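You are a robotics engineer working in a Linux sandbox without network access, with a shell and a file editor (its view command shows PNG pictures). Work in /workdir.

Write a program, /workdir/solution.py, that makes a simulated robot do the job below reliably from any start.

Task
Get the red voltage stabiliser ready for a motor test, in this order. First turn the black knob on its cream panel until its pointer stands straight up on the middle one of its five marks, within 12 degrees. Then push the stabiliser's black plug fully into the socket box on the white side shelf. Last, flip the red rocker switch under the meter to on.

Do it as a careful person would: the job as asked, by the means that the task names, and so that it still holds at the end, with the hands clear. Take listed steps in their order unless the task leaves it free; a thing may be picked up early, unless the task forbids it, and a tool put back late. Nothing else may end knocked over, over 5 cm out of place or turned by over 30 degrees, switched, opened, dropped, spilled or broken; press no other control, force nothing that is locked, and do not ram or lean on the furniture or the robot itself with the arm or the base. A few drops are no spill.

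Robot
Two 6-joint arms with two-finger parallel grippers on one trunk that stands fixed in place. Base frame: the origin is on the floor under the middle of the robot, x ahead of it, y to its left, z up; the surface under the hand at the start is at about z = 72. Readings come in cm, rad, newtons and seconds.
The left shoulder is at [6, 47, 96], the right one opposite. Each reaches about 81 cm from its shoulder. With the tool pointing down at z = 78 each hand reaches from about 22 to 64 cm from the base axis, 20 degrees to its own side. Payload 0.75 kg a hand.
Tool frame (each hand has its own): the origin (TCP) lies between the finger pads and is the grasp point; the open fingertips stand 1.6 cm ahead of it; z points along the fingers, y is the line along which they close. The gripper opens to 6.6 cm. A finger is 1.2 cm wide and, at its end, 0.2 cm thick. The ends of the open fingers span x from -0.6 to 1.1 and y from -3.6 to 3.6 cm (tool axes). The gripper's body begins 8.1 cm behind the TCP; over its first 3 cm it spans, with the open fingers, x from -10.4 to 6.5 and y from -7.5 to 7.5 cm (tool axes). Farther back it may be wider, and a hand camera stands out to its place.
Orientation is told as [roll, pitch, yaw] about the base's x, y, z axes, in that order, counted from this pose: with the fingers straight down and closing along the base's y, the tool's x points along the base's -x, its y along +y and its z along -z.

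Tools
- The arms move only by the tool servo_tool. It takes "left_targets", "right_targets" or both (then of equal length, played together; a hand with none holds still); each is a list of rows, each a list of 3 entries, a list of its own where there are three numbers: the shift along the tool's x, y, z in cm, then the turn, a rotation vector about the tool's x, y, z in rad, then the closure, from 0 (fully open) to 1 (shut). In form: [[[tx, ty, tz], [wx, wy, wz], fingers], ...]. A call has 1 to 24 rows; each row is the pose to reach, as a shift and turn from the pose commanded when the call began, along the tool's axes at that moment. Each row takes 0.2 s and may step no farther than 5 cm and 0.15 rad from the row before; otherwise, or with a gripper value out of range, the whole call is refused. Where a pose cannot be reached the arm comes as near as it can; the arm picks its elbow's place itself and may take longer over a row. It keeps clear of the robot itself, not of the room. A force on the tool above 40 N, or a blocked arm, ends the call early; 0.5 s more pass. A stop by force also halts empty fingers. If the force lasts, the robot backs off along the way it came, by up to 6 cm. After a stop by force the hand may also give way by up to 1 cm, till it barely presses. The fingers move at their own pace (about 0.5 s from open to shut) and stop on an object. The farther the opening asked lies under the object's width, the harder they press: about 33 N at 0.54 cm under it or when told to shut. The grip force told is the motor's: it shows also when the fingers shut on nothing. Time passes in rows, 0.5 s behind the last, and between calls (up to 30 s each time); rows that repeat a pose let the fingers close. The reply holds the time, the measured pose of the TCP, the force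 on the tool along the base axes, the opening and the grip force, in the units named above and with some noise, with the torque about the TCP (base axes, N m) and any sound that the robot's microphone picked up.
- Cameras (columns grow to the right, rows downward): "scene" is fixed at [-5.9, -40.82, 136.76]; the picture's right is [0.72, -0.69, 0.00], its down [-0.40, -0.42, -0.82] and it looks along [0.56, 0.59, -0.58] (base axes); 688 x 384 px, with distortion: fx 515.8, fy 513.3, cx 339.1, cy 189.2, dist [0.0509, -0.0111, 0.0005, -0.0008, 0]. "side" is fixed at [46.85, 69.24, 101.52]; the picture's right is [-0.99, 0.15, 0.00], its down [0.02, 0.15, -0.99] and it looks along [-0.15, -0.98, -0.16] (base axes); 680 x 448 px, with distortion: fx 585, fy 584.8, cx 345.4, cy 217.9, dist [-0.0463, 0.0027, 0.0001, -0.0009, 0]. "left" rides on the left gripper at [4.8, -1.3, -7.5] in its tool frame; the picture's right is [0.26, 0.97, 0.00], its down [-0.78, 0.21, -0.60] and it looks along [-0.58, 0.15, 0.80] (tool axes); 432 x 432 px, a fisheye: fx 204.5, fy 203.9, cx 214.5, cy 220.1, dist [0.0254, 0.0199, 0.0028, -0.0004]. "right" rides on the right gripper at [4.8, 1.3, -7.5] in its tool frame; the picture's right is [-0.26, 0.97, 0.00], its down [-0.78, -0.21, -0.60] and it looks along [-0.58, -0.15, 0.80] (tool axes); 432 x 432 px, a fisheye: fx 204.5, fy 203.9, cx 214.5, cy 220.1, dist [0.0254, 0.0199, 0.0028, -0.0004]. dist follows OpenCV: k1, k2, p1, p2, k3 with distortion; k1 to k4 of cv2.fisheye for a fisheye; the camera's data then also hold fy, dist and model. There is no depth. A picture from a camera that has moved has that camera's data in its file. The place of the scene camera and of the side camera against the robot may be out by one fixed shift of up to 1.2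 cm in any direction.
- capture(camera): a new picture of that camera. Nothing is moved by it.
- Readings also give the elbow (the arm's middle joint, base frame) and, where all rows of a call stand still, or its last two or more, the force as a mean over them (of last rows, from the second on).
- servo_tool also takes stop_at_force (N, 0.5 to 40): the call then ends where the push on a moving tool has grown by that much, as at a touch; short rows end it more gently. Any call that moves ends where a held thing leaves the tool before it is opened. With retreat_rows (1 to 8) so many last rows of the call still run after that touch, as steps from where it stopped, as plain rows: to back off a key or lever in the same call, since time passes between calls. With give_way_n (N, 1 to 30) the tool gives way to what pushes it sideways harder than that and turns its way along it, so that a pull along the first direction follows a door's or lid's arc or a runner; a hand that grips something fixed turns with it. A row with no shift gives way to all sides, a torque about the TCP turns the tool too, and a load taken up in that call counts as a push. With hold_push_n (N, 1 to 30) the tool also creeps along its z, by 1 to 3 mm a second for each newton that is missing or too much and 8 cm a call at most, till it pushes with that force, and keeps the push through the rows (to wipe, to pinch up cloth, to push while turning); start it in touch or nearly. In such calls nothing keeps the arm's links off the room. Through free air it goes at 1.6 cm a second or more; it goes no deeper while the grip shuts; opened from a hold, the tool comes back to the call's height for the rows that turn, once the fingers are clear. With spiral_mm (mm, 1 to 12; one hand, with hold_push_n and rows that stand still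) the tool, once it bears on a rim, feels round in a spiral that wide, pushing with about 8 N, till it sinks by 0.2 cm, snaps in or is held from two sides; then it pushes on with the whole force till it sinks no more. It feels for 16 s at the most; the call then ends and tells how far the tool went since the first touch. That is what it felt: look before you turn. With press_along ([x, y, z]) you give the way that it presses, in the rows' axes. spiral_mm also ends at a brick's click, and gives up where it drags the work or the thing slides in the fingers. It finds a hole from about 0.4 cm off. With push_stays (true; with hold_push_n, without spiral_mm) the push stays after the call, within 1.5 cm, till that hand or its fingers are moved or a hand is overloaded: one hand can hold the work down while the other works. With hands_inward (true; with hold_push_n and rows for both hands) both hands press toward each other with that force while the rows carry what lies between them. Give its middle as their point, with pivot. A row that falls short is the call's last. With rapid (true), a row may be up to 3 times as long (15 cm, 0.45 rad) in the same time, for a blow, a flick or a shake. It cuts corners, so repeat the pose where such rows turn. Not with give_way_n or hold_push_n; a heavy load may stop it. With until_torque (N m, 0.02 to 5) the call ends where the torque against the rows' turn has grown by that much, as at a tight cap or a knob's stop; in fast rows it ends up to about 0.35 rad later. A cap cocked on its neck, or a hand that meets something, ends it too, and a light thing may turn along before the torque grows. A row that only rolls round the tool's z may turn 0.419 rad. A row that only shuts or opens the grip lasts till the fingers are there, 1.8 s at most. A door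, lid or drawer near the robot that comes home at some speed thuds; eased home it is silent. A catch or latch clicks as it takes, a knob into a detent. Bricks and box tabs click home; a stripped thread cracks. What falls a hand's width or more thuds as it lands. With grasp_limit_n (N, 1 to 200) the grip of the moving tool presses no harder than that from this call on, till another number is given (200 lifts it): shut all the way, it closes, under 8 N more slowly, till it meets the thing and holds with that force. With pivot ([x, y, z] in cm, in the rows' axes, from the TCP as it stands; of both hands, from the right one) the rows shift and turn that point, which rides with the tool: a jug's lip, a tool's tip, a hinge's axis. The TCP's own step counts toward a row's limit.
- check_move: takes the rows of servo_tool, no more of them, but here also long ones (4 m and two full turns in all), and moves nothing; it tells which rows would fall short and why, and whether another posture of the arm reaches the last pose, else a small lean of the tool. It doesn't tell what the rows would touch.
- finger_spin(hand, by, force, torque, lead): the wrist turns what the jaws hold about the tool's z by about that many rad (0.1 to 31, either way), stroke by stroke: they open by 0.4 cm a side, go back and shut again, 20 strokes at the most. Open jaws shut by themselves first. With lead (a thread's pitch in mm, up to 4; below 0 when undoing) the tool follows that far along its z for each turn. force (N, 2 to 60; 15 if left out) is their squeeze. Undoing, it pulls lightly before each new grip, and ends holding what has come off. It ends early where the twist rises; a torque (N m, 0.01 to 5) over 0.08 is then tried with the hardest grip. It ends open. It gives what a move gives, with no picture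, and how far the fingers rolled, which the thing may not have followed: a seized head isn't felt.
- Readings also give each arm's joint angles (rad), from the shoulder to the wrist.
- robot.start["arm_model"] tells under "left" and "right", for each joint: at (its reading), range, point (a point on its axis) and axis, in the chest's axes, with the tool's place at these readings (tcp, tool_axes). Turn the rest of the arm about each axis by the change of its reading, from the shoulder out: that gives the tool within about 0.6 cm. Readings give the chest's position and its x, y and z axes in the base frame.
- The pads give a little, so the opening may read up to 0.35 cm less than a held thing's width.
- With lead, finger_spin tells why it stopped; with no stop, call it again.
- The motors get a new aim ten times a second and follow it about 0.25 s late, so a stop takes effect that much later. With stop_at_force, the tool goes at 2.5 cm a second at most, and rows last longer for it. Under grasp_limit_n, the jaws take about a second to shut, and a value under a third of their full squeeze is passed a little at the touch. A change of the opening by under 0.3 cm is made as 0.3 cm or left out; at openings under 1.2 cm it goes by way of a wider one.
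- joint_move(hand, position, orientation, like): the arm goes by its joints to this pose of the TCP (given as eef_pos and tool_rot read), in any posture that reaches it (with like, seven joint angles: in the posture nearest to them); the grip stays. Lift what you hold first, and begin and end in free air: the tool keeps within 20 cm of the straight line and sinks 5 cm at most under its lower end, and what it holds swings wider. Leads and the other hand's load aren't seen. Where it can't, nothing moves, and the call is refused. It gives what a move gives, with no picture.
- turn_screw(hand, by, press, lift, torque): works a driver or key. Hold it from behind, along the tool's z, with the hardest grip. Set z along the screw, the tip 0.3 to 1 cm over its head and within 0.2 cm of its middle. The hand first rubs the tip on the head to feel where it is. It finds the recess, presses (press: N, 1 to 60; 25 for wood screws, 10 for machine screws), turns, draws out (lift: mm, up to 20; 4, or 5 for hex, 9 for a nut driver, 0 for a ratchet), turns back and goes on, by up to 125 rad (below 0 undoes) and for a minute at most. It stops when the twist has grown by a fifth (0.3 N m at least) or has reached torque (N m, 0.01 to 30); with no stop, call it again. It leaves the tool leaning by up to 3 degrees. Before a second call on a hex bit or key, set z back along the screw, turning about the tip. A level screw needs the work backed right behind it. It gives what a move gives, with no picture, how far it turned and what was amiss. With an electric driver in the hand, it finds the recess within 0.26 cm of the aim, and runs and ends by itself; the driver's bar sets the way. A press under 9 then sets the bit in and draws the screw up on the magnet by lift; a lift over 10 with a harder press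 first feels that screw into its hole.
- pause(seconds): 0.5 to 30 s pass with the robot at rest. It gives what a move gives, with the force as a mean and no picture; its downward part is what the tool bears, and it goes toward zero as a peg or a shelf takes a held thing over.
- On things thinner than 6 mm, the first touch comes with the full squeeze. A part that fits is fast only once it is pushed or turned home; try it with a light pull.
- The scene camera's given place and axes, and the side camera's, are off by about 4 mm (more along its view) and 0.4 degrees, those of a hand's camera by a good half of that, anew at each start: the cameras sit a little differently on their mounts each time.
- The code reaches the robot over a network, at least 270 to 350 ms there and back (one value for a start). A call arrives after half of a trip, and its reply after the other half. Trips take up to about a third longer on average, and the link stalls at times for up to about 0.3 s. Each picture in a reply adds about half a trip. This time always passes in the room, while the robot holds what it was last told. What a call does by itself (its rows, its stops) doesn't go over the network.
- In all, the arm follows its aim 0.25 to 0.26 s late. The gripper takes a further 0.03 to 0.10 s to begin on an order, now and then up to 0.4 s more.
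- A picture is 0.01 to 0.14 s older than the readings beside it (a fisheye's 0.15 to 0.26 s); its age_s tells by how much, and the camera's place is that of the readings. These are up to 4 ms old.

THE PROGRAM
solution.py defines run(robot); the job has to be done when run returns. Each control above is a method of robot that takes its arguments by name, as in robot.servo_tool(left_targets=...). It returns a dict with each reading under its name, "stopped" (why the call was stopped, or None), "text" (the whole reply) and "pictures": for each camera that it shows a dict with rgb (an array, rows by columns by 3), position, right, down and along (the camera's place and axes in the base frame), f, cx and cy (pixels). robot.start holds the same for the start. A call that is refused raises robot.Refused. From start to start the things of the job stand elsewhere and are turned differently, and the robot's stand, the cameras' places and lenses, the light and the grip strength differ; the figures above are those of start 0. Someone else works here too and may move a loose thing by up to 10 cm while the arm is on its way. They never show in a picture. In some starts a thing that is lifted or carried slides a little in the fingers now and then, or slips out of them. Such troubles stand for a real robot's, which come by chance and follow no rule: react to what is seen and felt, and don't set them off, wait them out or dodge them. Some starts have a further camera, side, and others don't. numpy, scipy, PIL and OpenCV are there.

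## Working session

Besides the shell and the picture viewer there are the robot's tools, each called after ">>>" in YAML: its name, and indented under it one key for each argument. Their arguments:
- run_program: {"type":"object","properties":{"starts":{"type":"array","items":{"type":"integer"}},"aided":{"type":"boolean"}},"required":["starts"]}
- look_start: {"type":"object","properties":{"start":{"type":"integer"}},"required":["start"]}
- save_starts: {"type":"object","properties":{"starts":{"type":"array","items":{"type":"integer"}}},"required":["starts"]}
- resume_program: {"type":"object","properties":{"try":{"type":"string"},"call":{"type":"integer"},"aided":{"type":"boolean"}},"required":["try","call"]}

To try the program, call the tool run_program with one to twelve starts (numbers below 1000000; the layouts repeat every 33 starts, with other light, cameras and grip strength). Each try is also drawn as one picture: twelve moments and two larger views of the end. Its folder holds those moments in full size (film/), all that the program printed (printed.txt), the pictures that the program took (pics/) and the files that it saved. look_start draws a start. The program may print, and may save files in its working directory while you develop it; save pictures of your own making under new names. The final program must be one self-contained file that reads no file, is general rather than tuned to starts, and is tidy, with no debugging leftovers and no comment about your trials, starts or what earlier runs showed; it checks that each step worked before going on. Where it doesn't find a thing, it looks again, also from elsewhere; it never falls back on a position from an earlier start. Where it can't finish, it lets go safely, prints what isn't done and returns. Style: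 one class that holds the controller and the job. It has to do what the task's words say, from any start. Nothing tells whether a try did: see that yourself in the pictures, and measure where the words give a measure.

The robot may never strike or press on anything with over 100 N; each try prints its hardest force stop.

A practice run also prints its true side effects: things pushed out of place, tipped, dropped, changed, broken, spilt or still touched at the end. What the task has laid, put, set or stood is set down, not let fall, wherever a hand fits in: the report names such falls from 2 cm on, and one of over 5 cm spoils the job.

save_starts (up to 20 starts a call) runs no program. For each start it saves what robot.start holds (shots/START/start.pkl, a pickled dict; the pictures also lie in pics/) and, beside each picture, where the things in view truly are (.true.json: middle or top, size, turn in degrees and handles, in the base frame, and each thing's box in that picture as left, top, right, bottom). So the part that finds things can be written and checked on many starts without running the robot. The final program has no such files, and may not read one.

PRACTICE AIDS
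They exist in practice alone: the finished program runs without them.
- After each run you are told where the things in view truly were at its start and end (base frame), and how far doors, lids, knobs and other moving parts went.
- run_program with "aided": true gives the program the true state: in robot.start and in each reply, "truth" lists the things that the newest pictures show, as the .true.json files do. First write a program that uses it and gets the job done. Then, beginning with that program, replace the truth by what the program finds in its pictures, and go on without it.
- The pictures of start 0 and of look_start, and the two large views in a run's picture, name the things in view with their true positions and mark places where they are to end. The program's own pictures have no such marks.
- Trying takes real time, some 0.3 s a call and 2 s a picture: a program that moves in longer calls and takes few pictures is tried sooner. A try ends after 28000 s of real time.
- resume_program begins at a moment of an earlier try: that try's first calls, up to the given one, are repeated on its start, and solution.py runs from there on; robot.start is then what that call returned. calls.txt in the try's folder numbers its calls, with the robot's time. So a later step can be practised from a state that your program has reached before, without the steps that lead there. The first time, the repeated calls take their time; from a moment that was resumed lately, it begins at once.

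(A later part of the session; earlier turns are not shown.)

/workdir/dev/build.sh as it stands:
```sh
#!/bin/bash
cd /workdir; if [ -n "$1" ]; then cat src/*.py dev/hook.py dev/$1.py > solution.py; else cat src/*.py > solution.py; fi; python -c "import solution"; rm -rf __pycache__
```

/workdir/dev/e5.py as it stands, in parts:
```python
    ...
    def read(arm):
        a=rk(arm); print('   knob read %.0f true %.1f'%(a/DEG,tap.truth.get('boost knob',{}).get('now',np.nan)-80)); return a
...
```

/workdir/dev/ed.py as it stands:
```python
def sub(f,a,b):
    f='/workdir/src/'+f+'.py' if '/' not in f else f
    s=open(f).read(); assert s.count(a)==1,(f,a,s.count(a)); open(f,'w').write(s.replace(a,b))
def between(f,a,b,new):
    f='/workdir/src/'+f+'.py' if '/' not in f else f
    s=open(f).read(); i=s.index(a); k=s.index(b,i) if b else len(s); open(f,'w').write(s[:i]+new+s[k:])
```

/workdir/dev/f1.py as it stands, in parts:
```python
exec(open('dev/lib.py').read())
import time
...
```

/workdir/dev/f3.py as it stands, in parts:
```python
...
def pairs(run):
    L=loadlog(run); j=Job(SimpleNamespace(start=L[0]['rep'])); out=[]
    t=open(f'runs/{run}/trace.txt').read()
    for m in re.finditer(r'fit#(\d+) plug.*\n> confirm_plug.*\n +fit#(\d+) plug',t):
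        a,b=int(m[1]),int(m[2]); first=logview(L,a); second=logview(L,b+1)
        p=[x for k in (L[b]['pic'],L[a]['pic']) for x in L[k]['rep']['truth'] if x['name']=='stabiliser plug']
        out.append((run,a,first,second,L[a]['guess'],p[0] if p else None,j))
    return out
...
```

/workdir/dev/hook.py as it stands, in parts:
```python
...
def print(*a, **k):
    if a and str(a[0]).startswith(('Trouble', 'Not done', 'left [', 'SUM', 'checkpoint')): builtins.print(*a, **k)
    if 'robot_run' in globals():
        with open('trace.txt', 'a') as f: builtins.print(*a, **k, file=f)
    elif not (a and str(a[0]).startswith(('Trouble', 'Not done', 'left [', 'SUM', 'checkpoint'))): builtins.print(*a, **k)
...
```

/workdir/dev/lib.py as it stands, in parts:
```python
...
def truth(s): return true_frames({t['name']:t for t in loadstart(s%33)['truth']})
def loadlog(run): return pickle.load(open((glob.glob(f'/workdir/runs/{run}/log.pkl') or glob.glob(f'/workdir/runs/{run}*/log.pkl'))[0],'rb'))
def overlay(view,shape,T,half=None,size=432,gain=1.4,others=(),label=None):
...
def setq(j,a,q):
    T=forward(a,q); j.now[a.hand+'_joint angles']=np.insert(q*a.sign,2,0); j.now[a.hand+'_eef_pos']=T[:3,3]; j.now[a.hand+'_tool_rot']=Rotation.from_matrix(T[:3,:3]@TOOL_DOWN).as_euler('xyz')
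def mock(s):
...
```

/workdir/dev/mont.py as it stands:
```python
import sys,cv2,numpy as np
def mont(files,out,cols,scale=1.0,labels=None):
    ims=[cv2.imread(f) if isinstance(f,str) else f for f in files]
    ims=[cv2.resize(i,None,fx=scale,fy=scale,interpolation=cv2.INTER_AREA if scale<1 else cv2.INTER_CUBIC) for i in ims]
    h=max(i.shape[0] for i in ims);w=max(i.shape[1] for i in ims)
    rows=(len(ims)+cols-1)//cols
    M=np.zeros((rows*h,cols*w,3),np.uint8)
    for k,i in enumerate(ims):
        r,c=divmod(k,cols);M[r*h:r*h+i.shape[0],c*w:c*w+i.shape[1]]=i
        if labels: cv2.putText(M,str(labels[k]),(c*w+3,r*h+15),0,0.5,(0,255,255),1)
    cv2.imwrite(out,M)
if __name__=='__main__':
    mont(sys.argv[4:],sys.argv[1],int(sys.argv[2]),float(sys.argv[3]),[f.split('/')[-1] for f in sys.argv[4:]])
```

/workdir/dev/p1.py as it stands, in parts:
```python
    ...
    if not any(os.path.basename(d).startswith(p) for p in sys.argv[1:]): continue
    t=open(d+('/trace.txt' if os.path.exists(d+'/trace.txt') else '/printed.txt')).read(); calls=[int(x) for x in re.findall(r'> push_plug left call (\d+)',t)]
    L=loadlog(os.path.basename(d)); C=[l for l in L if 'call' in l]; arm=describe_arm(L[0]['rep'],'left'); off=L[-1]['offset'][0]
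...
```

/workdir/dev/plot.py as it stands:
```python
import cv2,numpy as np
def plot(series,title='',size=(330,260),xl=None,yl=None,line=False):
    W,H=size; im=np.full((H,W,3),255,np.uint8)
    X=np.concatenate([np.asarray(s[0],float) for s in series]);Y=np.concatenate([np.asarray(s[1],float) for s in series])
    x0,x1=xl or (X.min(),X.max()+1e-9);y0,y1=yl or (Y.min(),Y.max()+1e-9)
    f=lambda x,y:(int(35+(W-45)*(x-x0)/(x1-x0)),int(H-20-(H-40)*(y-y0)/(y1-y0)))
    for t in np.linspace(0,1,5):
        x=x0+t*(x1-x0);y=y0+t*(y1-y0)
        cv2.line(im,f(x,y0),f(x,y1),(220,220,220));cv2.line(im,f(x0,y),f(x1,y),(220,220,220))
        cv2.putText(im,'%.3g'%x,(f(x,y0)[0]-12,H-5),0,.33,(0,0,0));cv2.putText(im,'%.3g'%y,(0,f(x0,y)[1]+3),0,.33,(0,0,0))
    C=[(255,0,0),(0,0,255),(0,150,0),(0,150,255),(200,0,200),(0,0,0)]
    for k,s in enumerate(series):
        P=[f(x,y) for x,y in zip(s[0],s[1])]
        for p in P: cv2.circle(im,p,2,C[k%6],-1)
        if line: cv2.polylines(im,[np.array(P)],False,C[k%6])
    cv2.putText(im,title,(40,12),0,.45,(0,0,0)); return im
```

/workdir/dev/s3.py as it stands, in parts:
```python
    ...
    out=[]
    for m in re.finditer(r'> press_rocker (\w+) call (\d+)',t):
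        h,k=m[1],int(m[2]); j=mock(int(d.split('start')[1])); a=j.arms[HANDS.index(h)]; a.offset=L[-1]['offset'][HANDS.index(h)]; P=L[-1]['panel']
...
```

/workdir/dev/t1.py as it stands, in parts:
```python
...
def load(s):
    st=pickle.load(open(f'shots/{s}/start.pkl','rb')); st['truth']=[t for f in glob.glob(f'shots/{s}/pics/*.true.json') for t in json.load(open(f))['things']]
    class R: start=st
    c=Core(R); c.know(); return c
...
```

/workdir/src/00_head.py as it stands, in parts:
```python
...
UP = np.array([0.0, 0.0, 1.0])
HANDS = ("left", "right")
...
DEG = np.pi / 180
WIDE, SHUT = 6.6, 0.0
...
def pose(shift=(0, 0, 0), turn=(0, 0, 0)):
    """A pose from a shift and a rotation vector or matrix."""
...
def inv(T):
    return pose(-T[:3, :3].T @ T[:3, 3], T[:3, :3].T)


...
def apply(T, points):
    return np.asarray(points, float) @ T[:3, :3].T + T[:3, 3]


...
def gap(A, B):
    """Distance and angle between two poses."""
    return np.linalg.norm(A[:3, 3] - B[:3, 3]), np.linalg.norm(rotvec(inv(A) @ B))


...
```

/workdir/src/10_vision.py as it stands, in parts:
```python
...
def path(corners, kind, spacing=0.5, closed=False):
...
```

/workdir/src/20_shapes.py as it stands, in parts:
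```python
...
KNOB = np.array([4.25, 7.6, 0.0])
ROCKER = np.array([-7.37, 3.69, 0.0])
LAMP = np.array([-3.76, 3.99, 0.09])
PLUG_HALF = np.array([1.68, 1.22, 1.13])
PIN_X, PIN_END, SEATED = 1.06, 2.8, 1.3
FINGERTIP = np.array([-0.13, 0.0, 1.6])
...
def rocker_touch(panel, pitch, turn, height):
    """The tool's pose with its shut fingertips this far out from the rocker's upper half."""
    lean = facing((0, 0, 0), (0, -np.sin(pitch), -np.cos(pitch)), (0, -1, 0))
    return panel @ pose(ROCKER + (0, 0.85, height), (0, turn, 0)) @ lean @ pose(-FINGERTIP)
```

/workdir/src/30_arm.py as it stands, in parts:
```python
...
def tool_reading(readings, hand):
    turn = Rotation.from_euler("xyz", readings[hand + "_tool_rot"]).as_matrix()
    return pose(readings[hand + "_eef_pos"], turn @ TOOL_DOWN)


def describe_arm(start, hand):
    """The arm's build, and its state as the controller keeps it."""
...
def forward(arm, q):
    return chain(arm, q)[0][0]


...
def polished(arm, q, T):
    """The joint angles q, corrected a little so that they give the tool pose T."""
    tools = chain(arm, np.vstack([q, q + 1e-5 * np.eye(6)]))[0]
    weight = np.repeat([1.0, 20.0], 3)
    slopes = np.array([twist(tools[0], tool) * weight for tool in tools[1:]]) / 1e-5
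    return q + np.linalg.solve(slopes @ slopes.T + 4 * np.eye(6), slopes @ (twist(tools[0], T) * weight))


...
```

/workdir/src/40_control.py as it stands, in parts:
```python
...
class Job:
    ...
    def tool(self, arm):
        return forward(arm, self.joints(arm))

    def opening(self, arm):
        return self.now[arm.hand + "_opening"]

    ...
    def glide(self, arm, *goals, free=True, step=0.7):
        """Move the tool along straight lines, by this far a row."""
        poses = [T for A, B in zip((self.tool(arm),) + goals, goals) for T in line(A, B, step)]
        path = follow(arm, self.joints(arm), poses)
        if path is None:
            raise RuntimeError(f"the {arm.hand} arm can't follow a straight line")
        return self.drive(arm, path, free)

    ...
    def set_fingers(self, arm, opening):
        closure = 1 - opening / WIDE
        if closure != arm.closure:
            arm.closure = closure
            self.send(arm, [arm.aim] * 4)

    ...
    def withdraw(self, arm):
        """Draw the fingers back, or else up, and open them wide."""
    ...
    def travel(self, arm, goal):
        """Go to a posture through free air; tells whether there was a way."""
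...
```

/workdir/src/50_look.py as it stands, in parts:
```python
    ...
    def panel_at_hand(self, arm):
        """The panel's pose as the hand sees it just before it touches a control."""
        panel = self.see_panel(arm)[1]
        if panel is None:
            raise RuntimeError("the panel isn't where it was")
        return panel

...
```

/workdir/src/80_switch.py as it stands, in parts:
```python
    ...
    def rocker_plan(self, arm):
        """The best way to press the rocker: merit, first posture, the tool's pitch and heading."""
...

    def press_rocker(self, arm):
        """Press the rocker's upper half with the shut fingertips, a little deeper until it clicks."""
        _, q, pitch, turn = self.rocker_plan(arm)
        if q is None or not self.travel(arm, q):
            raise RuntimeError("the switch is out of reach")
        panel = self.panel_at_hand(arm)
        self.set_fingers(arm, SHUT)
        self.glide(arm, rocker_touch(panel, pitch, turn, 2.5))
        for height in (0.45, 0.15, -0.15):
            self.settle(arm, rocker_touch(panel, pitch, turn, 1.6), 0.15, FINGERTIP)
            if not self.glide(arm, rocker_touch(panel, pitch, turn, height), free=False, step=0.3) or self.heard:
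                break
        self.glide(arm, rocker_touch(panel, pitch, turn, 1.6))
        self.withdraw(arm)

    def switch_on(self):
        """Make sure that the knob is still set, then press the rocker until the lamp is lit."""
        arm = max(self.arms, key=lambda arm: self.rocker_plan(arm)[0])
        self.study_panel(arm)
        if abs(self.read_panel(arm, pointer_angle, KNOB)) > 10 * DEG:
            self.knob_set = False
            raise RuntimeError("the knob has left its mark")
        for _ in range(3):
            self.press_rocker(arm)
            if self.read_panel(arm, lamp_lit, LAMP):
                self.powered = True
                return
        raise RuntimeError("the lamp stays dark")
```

View /workdir/runs/029_start96/film.png

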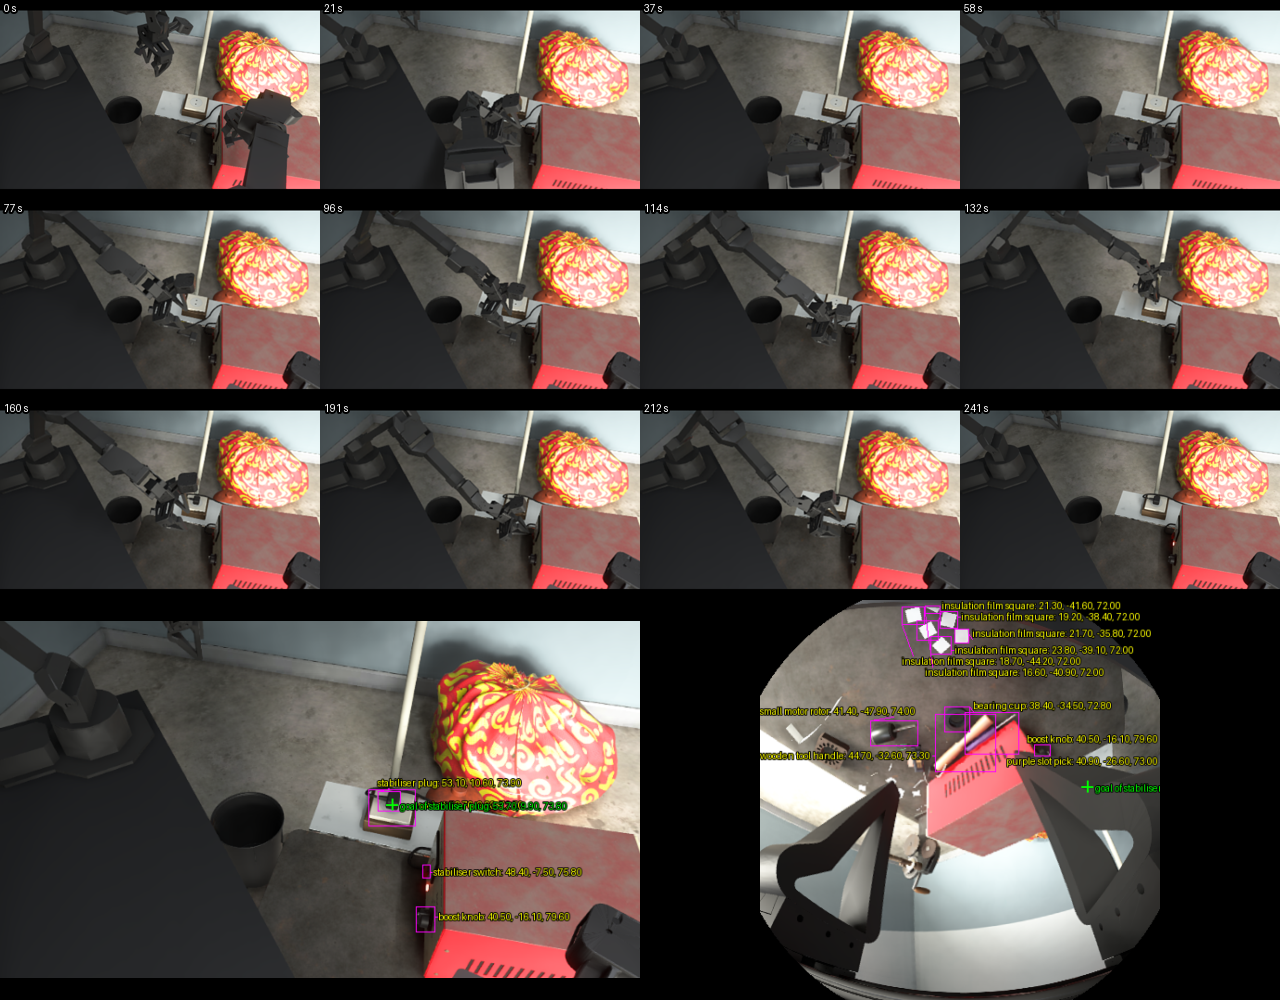

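```bash
cd /workdir && cat dev/lib.py; cat > dev/r1.py <<'E'
exec(open('dev/lib.py').read())
import glob,os
for d in sorted(glob.glob('runs/02[0-39]_*')):
    if not os.path.exists(d+'/log.pkl'): continue
    L=pickle.load(open(d+'/log.pkl','rb'))
    end=[l for l in L if 'end' in l][0]
    t=open(d+'/trace.txt').read() if os.path.exists(d+'/trace.txt') else open(d+'/printed.txt').read()
    m=re.findall(r'> press_rocker (\w+) call (\d+)',t)
    if not m: continue
    C=[l for l in L if 'call' in l]; hand=m[0][0]; k0=int(m[0][1]); arm=describe_arm(C[0]['rep'],hand); off=end['offset'][HANDS.index(hand)]
    out=[]
    for l in C[k0:]:
        r=l['rep']
        if l['call']=='capture' or r[hand+'_opening']>0.5: continue
        q=polished(arm,np.delete(r[hand+'_joint angles'],2)*arm.sign,tool_reading(r,hand))+off
        p=apply(inv(end['panel'])@forward(arm,q),FINGERTIP)-ROCKER
        if p[2]<1.9: out.append('%s%s'%(' '.join('%.1f'%x for x in p),' CLICK%d'%r['text'].count('click') if 'click' in r['text'] else ''))
    print(d[5:],hand[0],' | '.join(out))
E
python dev/r1.py
```

```text
import sys,os,pickle,json,glob; sys.path.insert(0,'/workdir/dev')
exec(compile(''.join(open(_f).read() for _f in sorted(glob.glob('/workdir/src/*.py'))),'SRC','exec'))
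exec(open('/workdir/dev/hook.py').read()); exec(open('/workdir/dev/cam.py').read())
from mont import mont
from plot import plot
camT=camera_place; toolT=tool_reading
def loadstart(s):
    st=pickle.load(open(f'/workdir/shots/{s}/start.pkl','rb')); st['truth']=[t for f in glob.glob(f'/workdir/shots/{s}/pics/*.true.json') for t in json.load(open(f))['things']]
    return st
def truth(s): return true_frames({t['name']:t for t in loadstart(s%33)['truth']})
def loadlog(run): return pickle.load(open((glob.glob(f'/workdir/runs/{run}/log.pkl') or glob.glob(f'/workdir/runs/{run}*/log.pkl'))[0],'rb'))
def overlay(view,shape,T,half=None,size=432,gain=1.4,others=(),label=None):
    o,px,n=drawn(view,shape,T)
    c=(px.min(0)+px.max(0))/2; half=half or max(20,(px.max(0)-px.min(0)).max()*.6); k=size/(2*half)
    M=np.array([[k,0,size/2-k*c[0]],[0,k,size/2-k*c[1]]])
    rgb=view.rgb[...,::-1]*gain; rgb=rgb.copy(); rgb[...,0]+=40*(1-view.free)
    im=np.clip(cv2.warpAffine(rgb,M,(size,size),flags=cv2.INTER_CUBIC),0,255).astype(np.uint8)
    for sh,TT,col in list(others)+[(shape,T,None)]:
        o,px,n=drawn(view,sh,TT)
        for p,kind in zip(px,o[:,6]):
            q=M@np.r_[p,1]; cv2.circle(im,(int(q[0]*16),int(q[1]*16)),18,col or [(0,255,0),(0,255,255),(255,0,255)][int(kind)],-1,cv2.LINE_AA,4)
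    if label: cv2.putText(im,label,(3,13),0,.45,(255,255,0))
    return im
def startviews(st,cams=('scene','side','left','right')):
    V={}
    for k in cams:
        v=make_view(st['pictures'][k],camT(st['pictures'][k]))
        if k in HANDS: hide_fingers(v,toolT(st,k),6.6)
        V[k]=v
    return V
def logview(L,i):
    l=L[i]; pic=L[l['pic']]['rep']['pictures'][l['hand']]; v=make_view(pic,l['place']); v.free=np.unpackbits(l['free']).reshape(v.free.shape).astype(np.float32); return v
def showfits(run,ids=None,size=300,cols=5,gain=1.4,out='dev/m.png',half=None):
    L=loadlog(run); ids=ids or [i for i,l in enumerate(L) if 'fit' in l]
    mont([overlay(logview(L,i),globals()[L[i]['fit']],L[i]['T'],size=size,gain=gain,half=half,label='%d q%.2f'%(i,L[i]['q'])) for i in ids],out,cols)
def setq(j,a,q):
    T=forward(a,q); j.now[a.hand+'_joint angles']=np.insert(q*a.sign,2,0); j.now[a.hand+'_eef_pos']=T[:3,3]; j.now[a.hand+'_tool_rot']=Rotation.from_matrix(T[:3,:3]@TOOL_DOWN).as_euler('xyz')
def mock(s):
    st=loadstart(s); j=Job(SimpleNamespace(start=st)); j.now=dict(st); j.panel,j.socket,j.plug=truth(s)
    for a in j.arms:
        a.mount=a.told_mount; inward=-np.sign(a.shoulder[1]); setq(j,a,postures(a,aimed(a.shoulder+(23*np.cos(.4),inward*23*np.sin(.4),8),inward*.4,75*DEG,0))[0])
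    return j
020_start0 r -0.1 0.8 1.6 | -0.3 0.9 0.6 CLICK1 | -0.3 1.1 1.9
020_start1 l 0.0 0.9 1.6 | 0.2 0.2 0.8 CLICK1 | -0.2 0.7 1.7
020_start3 r 0.1 0.6 1.6 | 0.2 0.7 1.7 | -0.2 1.3 1.7 | 0.0 1.0 1.7 | -0.1 1.0 1.0 | 0.2 0.6 1.7 | 0.2 0.5 1.8 | 0.1 0.7 1.8 | -0.0 1.0 1.7 | -0.0 0.8 0.7 CLICK1 | 0.4 0.4 1.8
021_start13 r -0.4 1.3 1.6 | -0.3 1.2 1.6 | -0.0 1.0 1.5 | 0.0 0.9 1.5 | -0.0 1.1 1.5 | 0.1 0.9 1.6 | -0.0 0.6 0.9 | 0.3 0.8 1.5 | 0.2 0.8 1.6 | 0.1 0.8 1.6 | -0.1 0.7 0.6 CLICK1 | 0.1 0.8 1.5
021_start15 l 0.0 0.6 1.6 | 0.1 0.7 1.6 | 0.1 0.9 1.6 | 0.0 1.5 0.3 CLICK1 | 0.0 0.9 1.6
021_start2 l -0.0 0.7 1.6 | 0.3 0.8 0.7 CLICK1 | 0.1 0.9 1.6
021_start23 l 0.0 0.9 1.6 | 0.3 0.3 0.8 CLICK1 | -0.2 1.1 1.6
021_start29 l 0.1 0.9 1.7 | 0.0 0.9 1.6 | 0.2 1.5 0.4 CLICK1 | 0.0 1.5 1.4
021_start4 r -0.0 0.7 1.6 | 0.0 0.9 0.5 CLICK1 | 0.1 1.0 1.3
021_start5 r 0.1 1.1 1.7 | 0.0 1.0 1.7 | 0.0 0.7 1.7 | -0.0 1.0 0.5 CLICK1 | 0.1 0.8 1.6
021_start6 l -0.2 0.7 1.8 | -0.2 0.8 1.7 | -0.1 0.7 1.7 | -0.1 0.7 1.7 | -0.1 0.8 1.7 | -0.1 0.5 0.7 CLICK1 | -0.0 0.8 1.6
021_start7 r -0.0 1.1 1.6 | 0.1 0.5 1.6 | 0.1 0.8 1.6 | -0.1 1.0 0.6 CLICK1 | -0.2 1.0 1.6
021_start8 r 0.1 0.8 1.4 | 0.1 0.7 1.5 | 0.1 0.7 1.5 | 0.1 0.8 1.5 | -0.1 0.9 0.9 | 0.0 1.1 1.7 | 0.0 0.9 1.7 | -0.3 1.0 0.5 CLICK1 | 0.1 0.7 1.5
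022_start17 l -0.1 0.7 1.8 | -0.1 0.7 1.8 | -0.1 0.9 1.7 | 0.1 0.7 0.7 CLICK1 | -0.2 0.6 1.7
022_start29 l 0.0 0.7 1.8 | -0.0 1.0 1.6 | -0.2 0.7 1.8 | -0.1 0.9 1.7 | 0.1 0.3 0.8 CLICK1
022_start3 r 0.1 0.7 1.7 | 0.1 0.9 0.6 CLICK1 | 0.2 0.9 1.5
023_start42 r -0.0 0.7 1.6 | 0.0 0.6 0.8 | 0.1 0.9 1.5 | -0.1 0.8 0.5 CLICK1 | 0.1 0.9 1.6
023_start43 r -0.1 1.1 1.5 | -0.1 0.9 1.5 | -0.1 0.9 0.9 | -0.1 0.9 1.6 | -0.1 1.0 0.5 CLICK1 | -0.1 0.9 1.4
023_start44 r 0.3 0.7 1.5 | 0.1 0.9 1.4 | -0.1 1.0 0.8 | -0.1 0.9 1.5 | -0.1 0.9 1.5 | 0.1 1.0 0.4 CLICK1 | 0.1 1.0 1.4
023_start45 r 0.1 0.9 1.5 | -0.1 0.9 0.9 | -0.2 1.1 1.7 | -0.1 1.1 1.7 | 0.1 0.9 1.7 | 0.1 0.8 0.6 CLICK1 | 0.1 0.8 1.6
023_start47 r -0.1 1.0 1.6 | -0.1 1.0 1.5 | -0.1 1.2 0.6 CLICK1 | -0.1 0.9 1.3
023_start49 r 0.2 0.7 1.5 | 0.1 0.8 1.5 | 0.0 0.7 0.8 | 0.2 0.8 1.4 | -0.1 0.9 1.5 | 0.0 0.8 0.5 CLICK1 | 0.0 0.8 1.4
023_start51 r -0.1 1.1 1.5 | 0.2 0.7 1.5 | 0.2 0.8 1.5 | 0.0 0.8 1.5 | -0.2 1.0 0.6 | -0.1 1.0 1.4 CLICK1 | -0.3 1.0 0.5 | -0.0 1.0 1.5 | -0.3 1.1 0.4 | 0.0 0.9 1.5
023_start52 l 0.0 0.9 1.6 | 0.0 0.7 0.7 CLICK1 | 0.2 0.8 1.5
023_start53 r -0.1 1.0 1.7 | -0.1 1.0 1.7 | 0.0 0.9 1.6 | 0.0 0.7 0.9 | 0.1 0.8 1.5 | 0.0 0.8 0.7 CLICK1 | 0.1 0.9 1.6
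023_start54 r -0.1 0.9 1.6 | -0.1 0.9 0.6 CLICK1 | 0.1 0.9 1.3
029_start88 l 0.1 0.9 1.6 | 0.2 0.3 0.8 CLICK1 | 0.1 0.6 1.6
029_start90 r -0.2 1.0 1.7 | -0.2 1.0 1.7 | -0.1 0.9 1.6 | -0.1 1.0 0.5 CLICK1 | -0.0 0.8 1.5
029_start91 r 0.1 0.8 1.6 | 0.1 0.6 0.8 | 0.1 0.9 1.6 | -0.1 0.7 0.5 CLICK1 | 0.1 0.8 1.6
029_start92 r 0.1 0.9 1.6 | 0.1 0.9 0.8 | -0.0 1.0 1.5 | -0.0 1.0 1.6 | 0.1 0.9 0.5 CLICK1 | 0.0 0.8 1.5
029_start93 r -0.1 0.9 1.6 | 0.2 0.5 0.7 | -0.2 1.0 1.5 | 0.4 0.6 1.5 | -0.2 1.0 1.5 | -0.2 1.0 1.5 | -0.0 0.9 1.5 | -0.1 0.7 0.4 CLICK1 | -0.0 0.9 1.5
029_start94 l 0.1 0.7 1.7 | 0.1 0.6 0.8 CLICK1
029_start96 l 0.0 0.5 1.8 | -0.1 0.6 1.7 | -0.0 0.7 1.6 | 0.0 0.2 0.9 | -0.1 0.9 1.7 | -0.2 0.9 1.7 | -0.1 0.7 1.8 | -0.1 0.8 1.8 | 0.1 -0.4 0.8 | -0.1 0.6 1.7 | 0.0 1.0 1.6 | 0.1 0.8 1.7 | 0.5 -0.7 0.8 CLICK2 | -0.4 0.7 1.8 | -0.1 0.9 1.6 | 0.1 0.5 0.7 CLICK1 | -0.1 0.9 1.6
029_start97 l -0.0 0.6 1.8 | -0.1 0.7 1.7 | 0.0 0.5 0.8 CLICK1
029_start98 l 0.0 0.7 1.6 | 0.1 0.4 0.8 CLICK1 | 0.1 1.0 1.6
```

```bash
cd /workdir && python - <<'E'
exec(open('dev/ed.py').read())
between('80_switch','    def press_rocker','    def switch_on','''    def press_rocker(self, arm):
        """Poke the rocker's upper half with the shut fingertips, deeper each time, until it clicks.

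        The first stroke stops short of it. Each stroke aims off by as much as the one before has strayed.
        """
        _, q, pitch, turn = self.rocker_plan(arm)
        if q is None or not self.travel(arm, q):
            raise RuntimeError("the switch is out of reach")
        panel = aim = self.panel_at_hand(arm)
        self.set_fingers(arm, SHUT)
        for height in (1.5, 0.35, 0.1, -0.15):
            self.glide(arm, rocker_touch(aim, pitch, turn, 3), free=False)
            if self.heard or not self.glide(arm, rocker_touch(aim, pitch, turn, height), free=False, step=0.4):
                break
            if self.heard:
                break
            strayed = apply(inv(panel) @ self.tool(arm), FINGERTIP) - ROCKER - ROCKER_ON
            aim = aim @ pose(-strayed * (1, 1, 0))
        self.glide(arm, rocker_touch(panel, pitch, turn, 2))
        self.withdraw(arm)

''')
sub('20_shapes','ROCKER = np.array([-7.37, 3.69, 0.0])\n','ROCKER = np.array([-7.37, 3.69, 0.0])\nROCKER_ON = np.array([0.0, 0.8, 0.0])\n')
sub('20_shapes','pose(ROCKER + (0, 0.85, height), (0, turn, 0))','pose(ROCKER + ROCKER_ON + UP * height, (0, turn, 0))')
E
cat > dev/r2.py <<'E'
exec(open('dev/lib.py').read())
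for d in sorted(glob.glob('runs/%s_*'%sys.argv[1])):
    t=open(d+'/trace.txt').read()
    L=pickle.load(open(d+'/log.pkl','rb')); C=[l for l in L if 'call' in l]
    held=[l for l in L if l.get('fit')=='plug_shape' and l['radius']==15 and l['spread'][0]==0.15]
    print(d[5:],['%.1f/%.0f'%(gap(l['guess'],l['T'])[0],gap(l['guess'],l['T'])[1]/DEG) for l in held])
E
sed -i "s#glob.glob('runs/02\[0-39\]_\*')#glob.glob('runs/%s_*'%sys.argv[1])#" dev/r1.py; python dev/r2.py '02[0-9]'
```

```text
Traceback (most recent call last):
  File "/workdir/dev/r2.py", line 3, in <module>
    t=open(d+'/trace.txt').read()
      ~~~~^^^^^^^^^^^^^^^^
FileNotFoundError: [Errno 2] No such file or directory: 'runs/020_start0/trace.txt'
```

```bash
cd /workdir && sed -i "/t=open(d+'\/trace.txt').read()$/d" dev/r2.py && python dev/r2.py '02[0-39]'
```

```text
020_start0 ['0.4/4', '0.1/1', '0.1/2', '0.1/2', '0.0/1']
020_start1 ['0.1/1', '0.1/1', '0.0/1']
020_start3 ['0.1/1', '0.0/1', '0.0/1']
021_start13 ['0.1/1', '0.1/1', '0.0/0']
021_start15 ['0.1/3', '0.3/9', '0.0/2']
021_start17 []
021_start2 ['0.0/1', '0.1/1', '0.0/1']
021_start23 ['0.1/2', '0.1/1', '0.0/1']
021_start29 ['0.2/1', '0.1/2', '0.0/2', '0.1/3', '0.1/3']
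021_start4 ['0.0/1', '0.1/1', '0.0/0']
021_start5 ['0.1/1', '0.2/4', '0.2/5', '0.0/1', '0.1/1', '0.0/1']
021_start6 ['0.0/2', '0.1/3', '0.0/1']
021_start7 ['0.1/0', '0.1/3', '0.0/1', '0.0/1', '0.0/1']
021_start8 ['0.2/1', '0.1/1', '0.0/1']
022_start17 ['0.1/1', '0.2/4', '0.1/2']
022_start29 ['0.1/2', '0.0/2', '0.0/2']
022_start3 ['0.7/4', '0.0/3', '0.0/3', '0.0/3', '0.0/3']
023_start42 ['1.1/8', '0.1/2', '0.0/2', '0.5/17', '0.2/4', '0.0/2', '0.1/3', '0.1/4', '0.1/4', '0.1/2']
023_start43 ['0.1/0', '0.1/3', '0.0/0']
023_start44 ['0.1/2', '0.0/3', '0.0/1']
023_start45 ['0.0/1', '0.1/6', '0.0/1', '0.0/1', '0.0/1']
023_start47 ['0.1/2', '0.5/3', '0.3/3', '0.0/0', '0.0/1', '0.0/0', '0.0/1', '0.0/0']
023_start49 ['0.1/0', '0.0/1', '0.0/1', '0.0/1', '0.0/1', '0.0/0', '0.0/1', '0.0/0', '0.1/2']
023_start51 ['0.2/3', '0.1/1', '0.0/1']
023_start52 ['0.3/3', '0.0/3', '0.1/1']
023_start53 ['0.0/0', '0.2/3', '0.0/0']
023_start54 ['0.1/1', '0.0/1', '0.0/1', '0.0/1', '0.0/0']
029_start88 ['0.1/3', '0.2/2', '0.0/2']
029_start90 ['0.1/5', '0.1/3', '0.1/3']
029_start91 ['0.1/1', '0.1/4', '0.1/1']
029_start92 ['0.1/0', '0.1/1', '0.0/1']
029_start93 ['0.2/4', '0.0/2', '0.0/2']
029_start94 ['0.1/1', '0.2/1', '0.0/1']
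029_start96 ['0.1/4', '0.2/2', '0.0/1']
029_start97 ['0.5/5', '0.1/4', '0.0/0']
029_start98 ['0.4/1', '0.0/2', '0.1/2']
```

```bash
cd /workdir && python - <<'E'
exec(open('dev/ed.py').read())
sub('80_switch','''            if self.heard or not self.glide(arm, rocker_touch(aim, pitch, turn, height), free=False, step=0.4):
                break
            if self.heard:
                break
''','''            touch = rocker_touch(aim, pitch, turn, height)
            if self.heard or not self.glide(arm, touch, free=False, step=0.4) or self.heard:
                break
''')
E
dev/build.sh w
```

```text
(no output)
```

>>> run_program:
  starts: [100,101,102,105,114,116,122,128,129,131]

```text
start 100: the program ran to its end; ended at 204 s after 85 calls; force stops 0; side effects: none; picture: runs/030_start100/film.png
truly, at the start (base frame, cm): boost knob middle [40.5, -16.1, 79.6], turned to 0.0 degrees (shut 0.0, open 160.0); stabiliser plug middle [40.8, -5.9, 74.0], turned -155.0 degrees; socket middle [53.7, 9.9, 72.5], turned 45.0 degrees; stabiliser switch middle [48.4, -7.6, 75.6], turned to -12.0 degrees (shut -12.0, open 12.0); voltage stabiliser middle [55.1, -22.8, 80.6], turned 50.0 degrees; purple slot pick middle [40.9, -26.6, 73.0], turned 140.0 degrees; wooden tool handle middle [44.7, -32.6, 73.3], turned 146.0 degrees; bearing cup middle [38.4, -34.5, 72.8], turned 45.0 degrees; stabiliser cord middle [54.0, 0.1, 71.3]; insulation film square middle [21.7, -35.9, 72.0], its own corners [[23.1, -36.8, 72.0], [22.7, -34.5, 72.0], [20.3, -34.9, 72.0], [20.7, -37.2, 72.0]], 100% lying open; insulation film square middle [23.8, -39.1, 72.0], its own corners [[24.0, -40.8, 72.0], [25.5, -39.0, 72.0], [23.7, -37.5, 72.0], [22.2, -39.2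, 72.0]], 100% lying open; lighter button middle [46.4, -42.5, 72.6], slid to -0.0 (shut 0.0, open 0.4); capacitor with a cream lead middle [52.2, -37.6, 73.5], turned 146.0 degrees; insulation film square middle [19.2, -38.4, 72.0], its own corners [[20.2, -39.7, 72.0], [20.5, -37.4, 72.0], [18.1, -37.1, 72.0], [17.8, -39.4, 72.0]], 100% lying open; gas lighter middle [50.2, -42.7, 72.6], turned 7.0 degrees; insulation film square middle [21.3, -41.7, 72.0], its own corners [[20.9, -43.3, 72.0], [22.9, -42.1, 72.0], [21.6, -40.0, 72.0], [19.7, -41.2, 72.0]], 100% lying open
truly, at the end (base frame, cm): boost knob middle [40.5, -16.1, 79.6], turned to 80.0 degrees (shut 0.0, open 160.0); stabiliser plug middle [53.1, 10.6, 73.9], turned -135.0 degrees; socket middle [53.7, 9.9, 72.5], turned 45.0 degrees; stabiliser switch middle [48.4, -7.6, 75.8], turned to 12.0 degrees (shut -12.0, open 12.0); insulation film square middle [23.8, -39.1, 72.0], its own corners [[24.0, -40.8, 72.0], [25.5, -39.0, 72.0], [23.7, -37.5, 72.0], [22.2, -39.2, 72.0]], 100% lying open; insulation film square middle [21.7, -35.9, 72.0], its own corners [[23.1, -36.8, 72.0], [22.7, -34.5, 72.0], [20.3, -34.9, 72.0], [20.7, -37.2, 72.0]], 100% lying open; insulation film square middle [21.3, -41.7, 72.0], its own corners [[20.9, -43.3, 72.0], [22.9, -42.1, 72.0], [21.6, -40.0, 72.0], [19.7, -41.2, 72.0]], 100% lying open; insulation film square middle [19.2, -38.4, 72.0], its own corners [[20.2, -39.7, 72.0], [20.5, -37.4, 72.0], [18.1, -37.1, 72.0], [17.8, -39.4, 72.0]], 100% lying open; bearing cup middle [38.4, -34.5, 72.8], turned 45.0 degrees; insulation film square middle [18.7, -44.2, 72.0], its own corners [[17.9, -45.7, 72.0], [20.2, -45.1, 72.0], [19.5, -42.7, 72.0], [17.3, -43.3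, 72.0]], 100% lying open; insulation film square middle [16.6, -40.9, 72.0], its own corners [[17.2, -42.5, 72.0], [18.2, -40.4, 72.0], [16.0, -39.4, 72.0], [15.0, -41.5, 72.0]], 100% lying open; small motor rotor middle [41.4, -47.9, 74.0], turned 107.0 degrees; wooden tool handle middle [44.7, -32.6, 73.3], turned 146.0 degrees; purple slot pick middle [40.9, -26.6, 73.0], turned 140.0 degrees; lighter button middle [46.4, -42.5, 72.6], slid to -0.0 (shut 0.0, open 0.4); green wire offcut middle [46.4, -46.2, 72.1], turned 45.0 degrees
truly, parts that move: boost knob turns from 0 (shut) to 160 (open) degrees: 0 at the start, 0 to 81.2 on the way, 80 at the end; stabiliser switch turns from -12 (shut) to 12 (open) degrees: -12 at the start, -12 to 12 on the way, 12 at the end; lighter button slides from 0 (shut) to 4 (open) mm: -0 at the start, -0 to -0 on the way, -0 at the end; voltmeter needle turns from 0 (shut) to 90 (open) degrees: -0 at the start, -0 to 64.6 on the way, 64.6 at the end; spindle clamp disc slides from 0 (shut) to 90 (open) mm: 0 at the start, 0 to 0 on the way, 0 at the end
SUM {'turn_knob': 2, 'find_plug': 1, 'confirm_plug': 1, 'restand_plug': 0, 'take_plug': 1, 'push_plug': 1, 'press_rocker': 1}

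start 101: the program ran to its end; ended at 222 s after 92 calls; force stops 0; side effects: none; picture: runs/030_start101/film.png
truly, at the start (base frame, cm): boost knob middle [55.1, -7.7, 79.6], turned to 0.0 degrees (shut 0.0, open 160.0); stabiliser plug middle [33.2, 1.0, 74.0], turned 61.0 degrees; socket middle [46.0, 20.0, 72.5], turned 90.0 degrees; stabiliser switch middle [54.5, 3.9, 75.6], turned to -12.0 degrees (shut -12.0, open 12.0); stabiliser cord middle [51.7, 7.1, 75.2]; purple slot pick middle [62.7, -14.9, 73.0], turned -175.0 degrees; voltage stabiliser middle [70.1, -2.2, 80.6], turned 95.0 degrees; insulation film square middle [55.7, -35.0, 72.0], its own corners [[57.3, -34.7, 72.0], [55.4, -33.4, 72.0], [54.1, -35.3, 72.0], [56.0, -36.6, 72.0]], 100% lying open; bearing cup middle [66.5, -22.2, 72.8], turned 90.0 degrees; wooden tool handle middle [69.7, -16.4, 73.3], turned -169.0 degrees; insulation film square middle [59.5, -35.8, 72.0], its own corners [[60.8, -36.9, 72.0], [60.6, -34.6, 72.0], [58.2, -34.7, 72.0], [58.4, -37.0, 72.0]], 100% lying open; insulation film square middle [55.7, -38.6, 72.0], its own corners [[57.4, -38.8, 72.0], [55.9, -37.0, 72.0], [54.0, -38.4, 72.0], [55.5, -40.2, 72.0]], 100% lying open; insulation film square middle [59.5, -39.4, 72.0], its own corners [[60.4, -40.8, 72.0], [60.9, -38.5, 72.0], [58.6, -38.0, 72.0], [58.1, -40.2, 72.0]], 100% lying open; insulation film square middle [55.7, -42.2, 72.0], its own corners [[57.2, -42.8, 72.0], [56.4, -40.7, 72.0], [54.2, -41.6, 72.0], [55.0, -43.7, 72.0]], 100% lying open; insulation film square middle [59.5, -43.0, 72.0], its own corners [[60.0, -44.6, 72.0], [61.1, -42.6, 72.0], [59.0, -41.4, 72.0], [57.9, -43.4, 72.0]], 100% lying open
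truly, at the end (base frame, cm): boost knob middle [55.1, -7.7, 79.6], turned to 80.0 degrees (shut 0.0, open 160.0); stabiliser plug middle [46.9, 20.0, 73.9], turned 90.0 degrees; socket middle [46.0, 20.0, 72.5], turned 90.0 degrees; stabiliser switch middle [54.5, 3.9, 75.8], turned to 12.0 degrees (shut -12.0, open 12.0); insulation film square middle [55.7, -38.6, 72.0], its own corners [[57.4, -38.8, 72.0], [55.9, -37.0, 72.0], [54.0, -38.4, 72.0], [55.5, -40.2, 72.0]], 100% lying open; insulation film square middle [55.7, -35.0, 72.0], its own corners [[57.3, -34.7, 72.0], [55.4, -33.4, 72.0], [54.1, -35.3, 72.0], [56.0, -36.6, 72.0]], 100% lying open; insulation film square middle [55.7, -42.2, 72.0], its own corners [[57.2, -42.8, 72.0], [56.4, -40.7, 72.0], [54.2, -41.6, 72.0], [55.0, -43.7, 72.0]], 100% lying open
truly, parts that move: boost knob turns from 0 (shut) to 160 (open) degrees: 0 at the start, 0 to 80.6 on the way, 80 at the end; stabiliser switch turns from -12 (shut) to 12 (open) degrees: -12 at the start, -12 to 12 on the way, 12 at the end; voltmeter needle turns from 0 (shut) to 90 (open) degrees: -0 at the start, -0 to 64.6 on the way, 64.6 at the end
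SUM {'turn_knob': 2, 'find_plug': 1, 'confirm_plug': 1, 'restand_plug': 0, 'take_plug': 1, 'push_plug': 1, 'press_rocker': 1}

start 102: the program ran to its end; ended at 448 s after 182 calls; force stops 1, the hardest at 40 N; side effects: none; picture: runs/030_start102/film.png
truly, at the start (base frame, cm): boost knob middle [47.6, -16.1, 79.6], turned to 0.0 degrees (shut 0.0, open 160.0); stabiliser plug middle [39.3, -1.9, 74.0], turned 123.0 degrees; socket middle [60.8, 9.9, 72.5], turned 45.0 degrees; stabiliser switch middle [55.4, -7.6, 75.6], turned to -12.0 degrees (shut -12.0, open 12.0); purple slot pick middle [48.0, -26.6, 73.0], turned 140.0 degrees; bearing cup middle [45.5, -34.5, 72.8], turned 45.0 degrees; voltage stabiliser middle [62.2, -22.8, 80.6], turned 50.0 degrees; insulation film square middle [28.8, -35.9, 72.0], its own corners [[30.2, -36.8, 72.0], [29.8, -34.5, 72.0], [27.4, -34.9, 72.0], [27.8, -37.2, 72.0]], 100% lying open; wooden tool handle middle [51.8, -32.6, 73.3], turned 146.0 degrees; stabiliser cord middle [59.9, 0.6, 72.3]; insulation film square middle [30.9, -39.1, 72.0], its own corners [[31.0, -40.8, 72.0], [32.6, -39.0, 72.0], [30.7, -37.5, 72.0], [29.2, -39.2, 72.0]], 100% lying open; insulation film square middle [26.2, -38.4, 72.0], its own corners [[27.3, -39.7, 72.0], [27.6, -37.4, 72.0], [25.2, -37.1, 72.0], [24.9, -39.4, 72.0]], 100% lying open; insulation film square middle [28.3, -41.7, 72.0], its own corners [[28.0, -43.3, 72.0], [30.0, -42.1, 72.0], [28.7, -40.0, 72.0], [26.7, -41.2, 72.0]], 100% lying open; insulation film square middle [23.7, -40.9, 72.0], its own corners [[24.3, -42.5, 72.0], [25.2, -40.4, 72.0], [23.1, -39.4, 72.0], [22.1, -41.5, 72.0]], 100% lying open; insulation film square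 middle [25.8, -44.2, 72.0], its own corners [[25.0, -45.7, 72.0], [27.2, -45.1, 72.0], [26.6, -42.7, 72.0], [24.4, -43.3, 72.0]], 100% lying open; ball bearing middle [21.2, -45.7, 72.5], turned 45.0 degrees
truly, at the end (base frame, cm): boost knob middle [47.6, -16.1, 79.6], turned to 80.0 degrees (shut 0.0, open 160.0); stabiliser plug middle [59.3, 10.2, 74.7], turned 81.0 degrees; socket middle [60.8, 9.9, 72.5], turned 45.0 degrees; stabiliser switch middle [55.4, -7.6, 75.6], turned to -12.0 degrees (shut -12.0, open 12.0); insulation film square middle [26.2, -38.4, 72.0], its own corners [[27.3, -39.7, 72.0], [27.6, -37.4, 72.0], [25.2, -37.1, 72.0], [24.9, -39.4, 72.0]], 100% lying open; insulation film square middle [28.8, -35.9, 72.0], its own corners [[30.2, -36.8, 72.0], [29.8, -34.5, 72.0], [27.4, -34.9, 72.0], [27.8, -37.2, 72.0]], 100% lying open; insulation film square middle [28.3, -41.7, 72.0], its own corners [[28.0, -43.3, 72.0], [30.0, -42.1, 72.0], [28.7, -40.0, 72.0], [26.7, -41.2, 72.0]], 100% lying open; insulation film square middle [30.9, -39.1, 72.0], its own corners [[31.0, -40.8, 72.0], [32.6, -39.0, 72.0], [30.7, -37.5, 72.0], [29.2, -39.2, 72.0]], 100% lying open; insulation film square middle [23.7, -40.9, 72.0], its own corners [[24.3, -42.5, 72.0], [25.2, -40.4, 72.0], [23.1, -39.4, 72.0], [22.1, -41.5, 72.0]], 100% lying open; insulation film square middle [25.8, -44.2, 72.0], its own corners [[25.0, -45.7, 72.0], [27.2, -45.1, 72.0], [26.6, -42.7, 72.0], [24.4, -43.3, 72.0]], 100% lying open; ball bearing middle [21.2, -45.7, 72.5], turned 45.0 degrees; ball bearing middle [19.1, -49.5, 72.5], turned 45.0 degrees; bearing cup middle [45.5, -34.5, 72.8], turned 45.0 degrees; fibre slot wedge middle [17.7, -55.2, 72.1], turned 35.0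 degrees; small motor rotor middle [48.4, -47.9, 74.0], turned 107.0 degrees; purple slot pick middle [48.0, -26.6, 73.0], turned 140.0 degrees
truly, parts that move: boost knob turns from 0 (shut) to 160 (open) degrees: 0 at the start, 0 to 81 on the way, 80 at the end; stabiliser switch turns from -12 (shut) to 12 (open) degrees: -12 at the start, -12 to -12 on the way, -12 at the end; voltmeter needle turns from 0 (shut) to 90 (open) degrees: -0 at the start, -0 to -0 on the way, -0 at the end
Trouble: the plug doesn't go home
Trouble: there is no place to set the plug down
Trouble: there is no place to set the plug down
Trouble: there is no place to set the plug down
Trouble: there is no place to set the plug down
Trouble: there is no place to set the plug down
Trouble: there is no place to set the plug down
Trouble: there is no place to set the plug down
Trouble: there is no place to set the plug down
Trouble: there is no place to set the plug down
Trouble: there is no place to set the plug down
Trouble: there is no place to set the plug down
Trouble: there is no place to set the plug down
Trouble: there is no place to set the plug down
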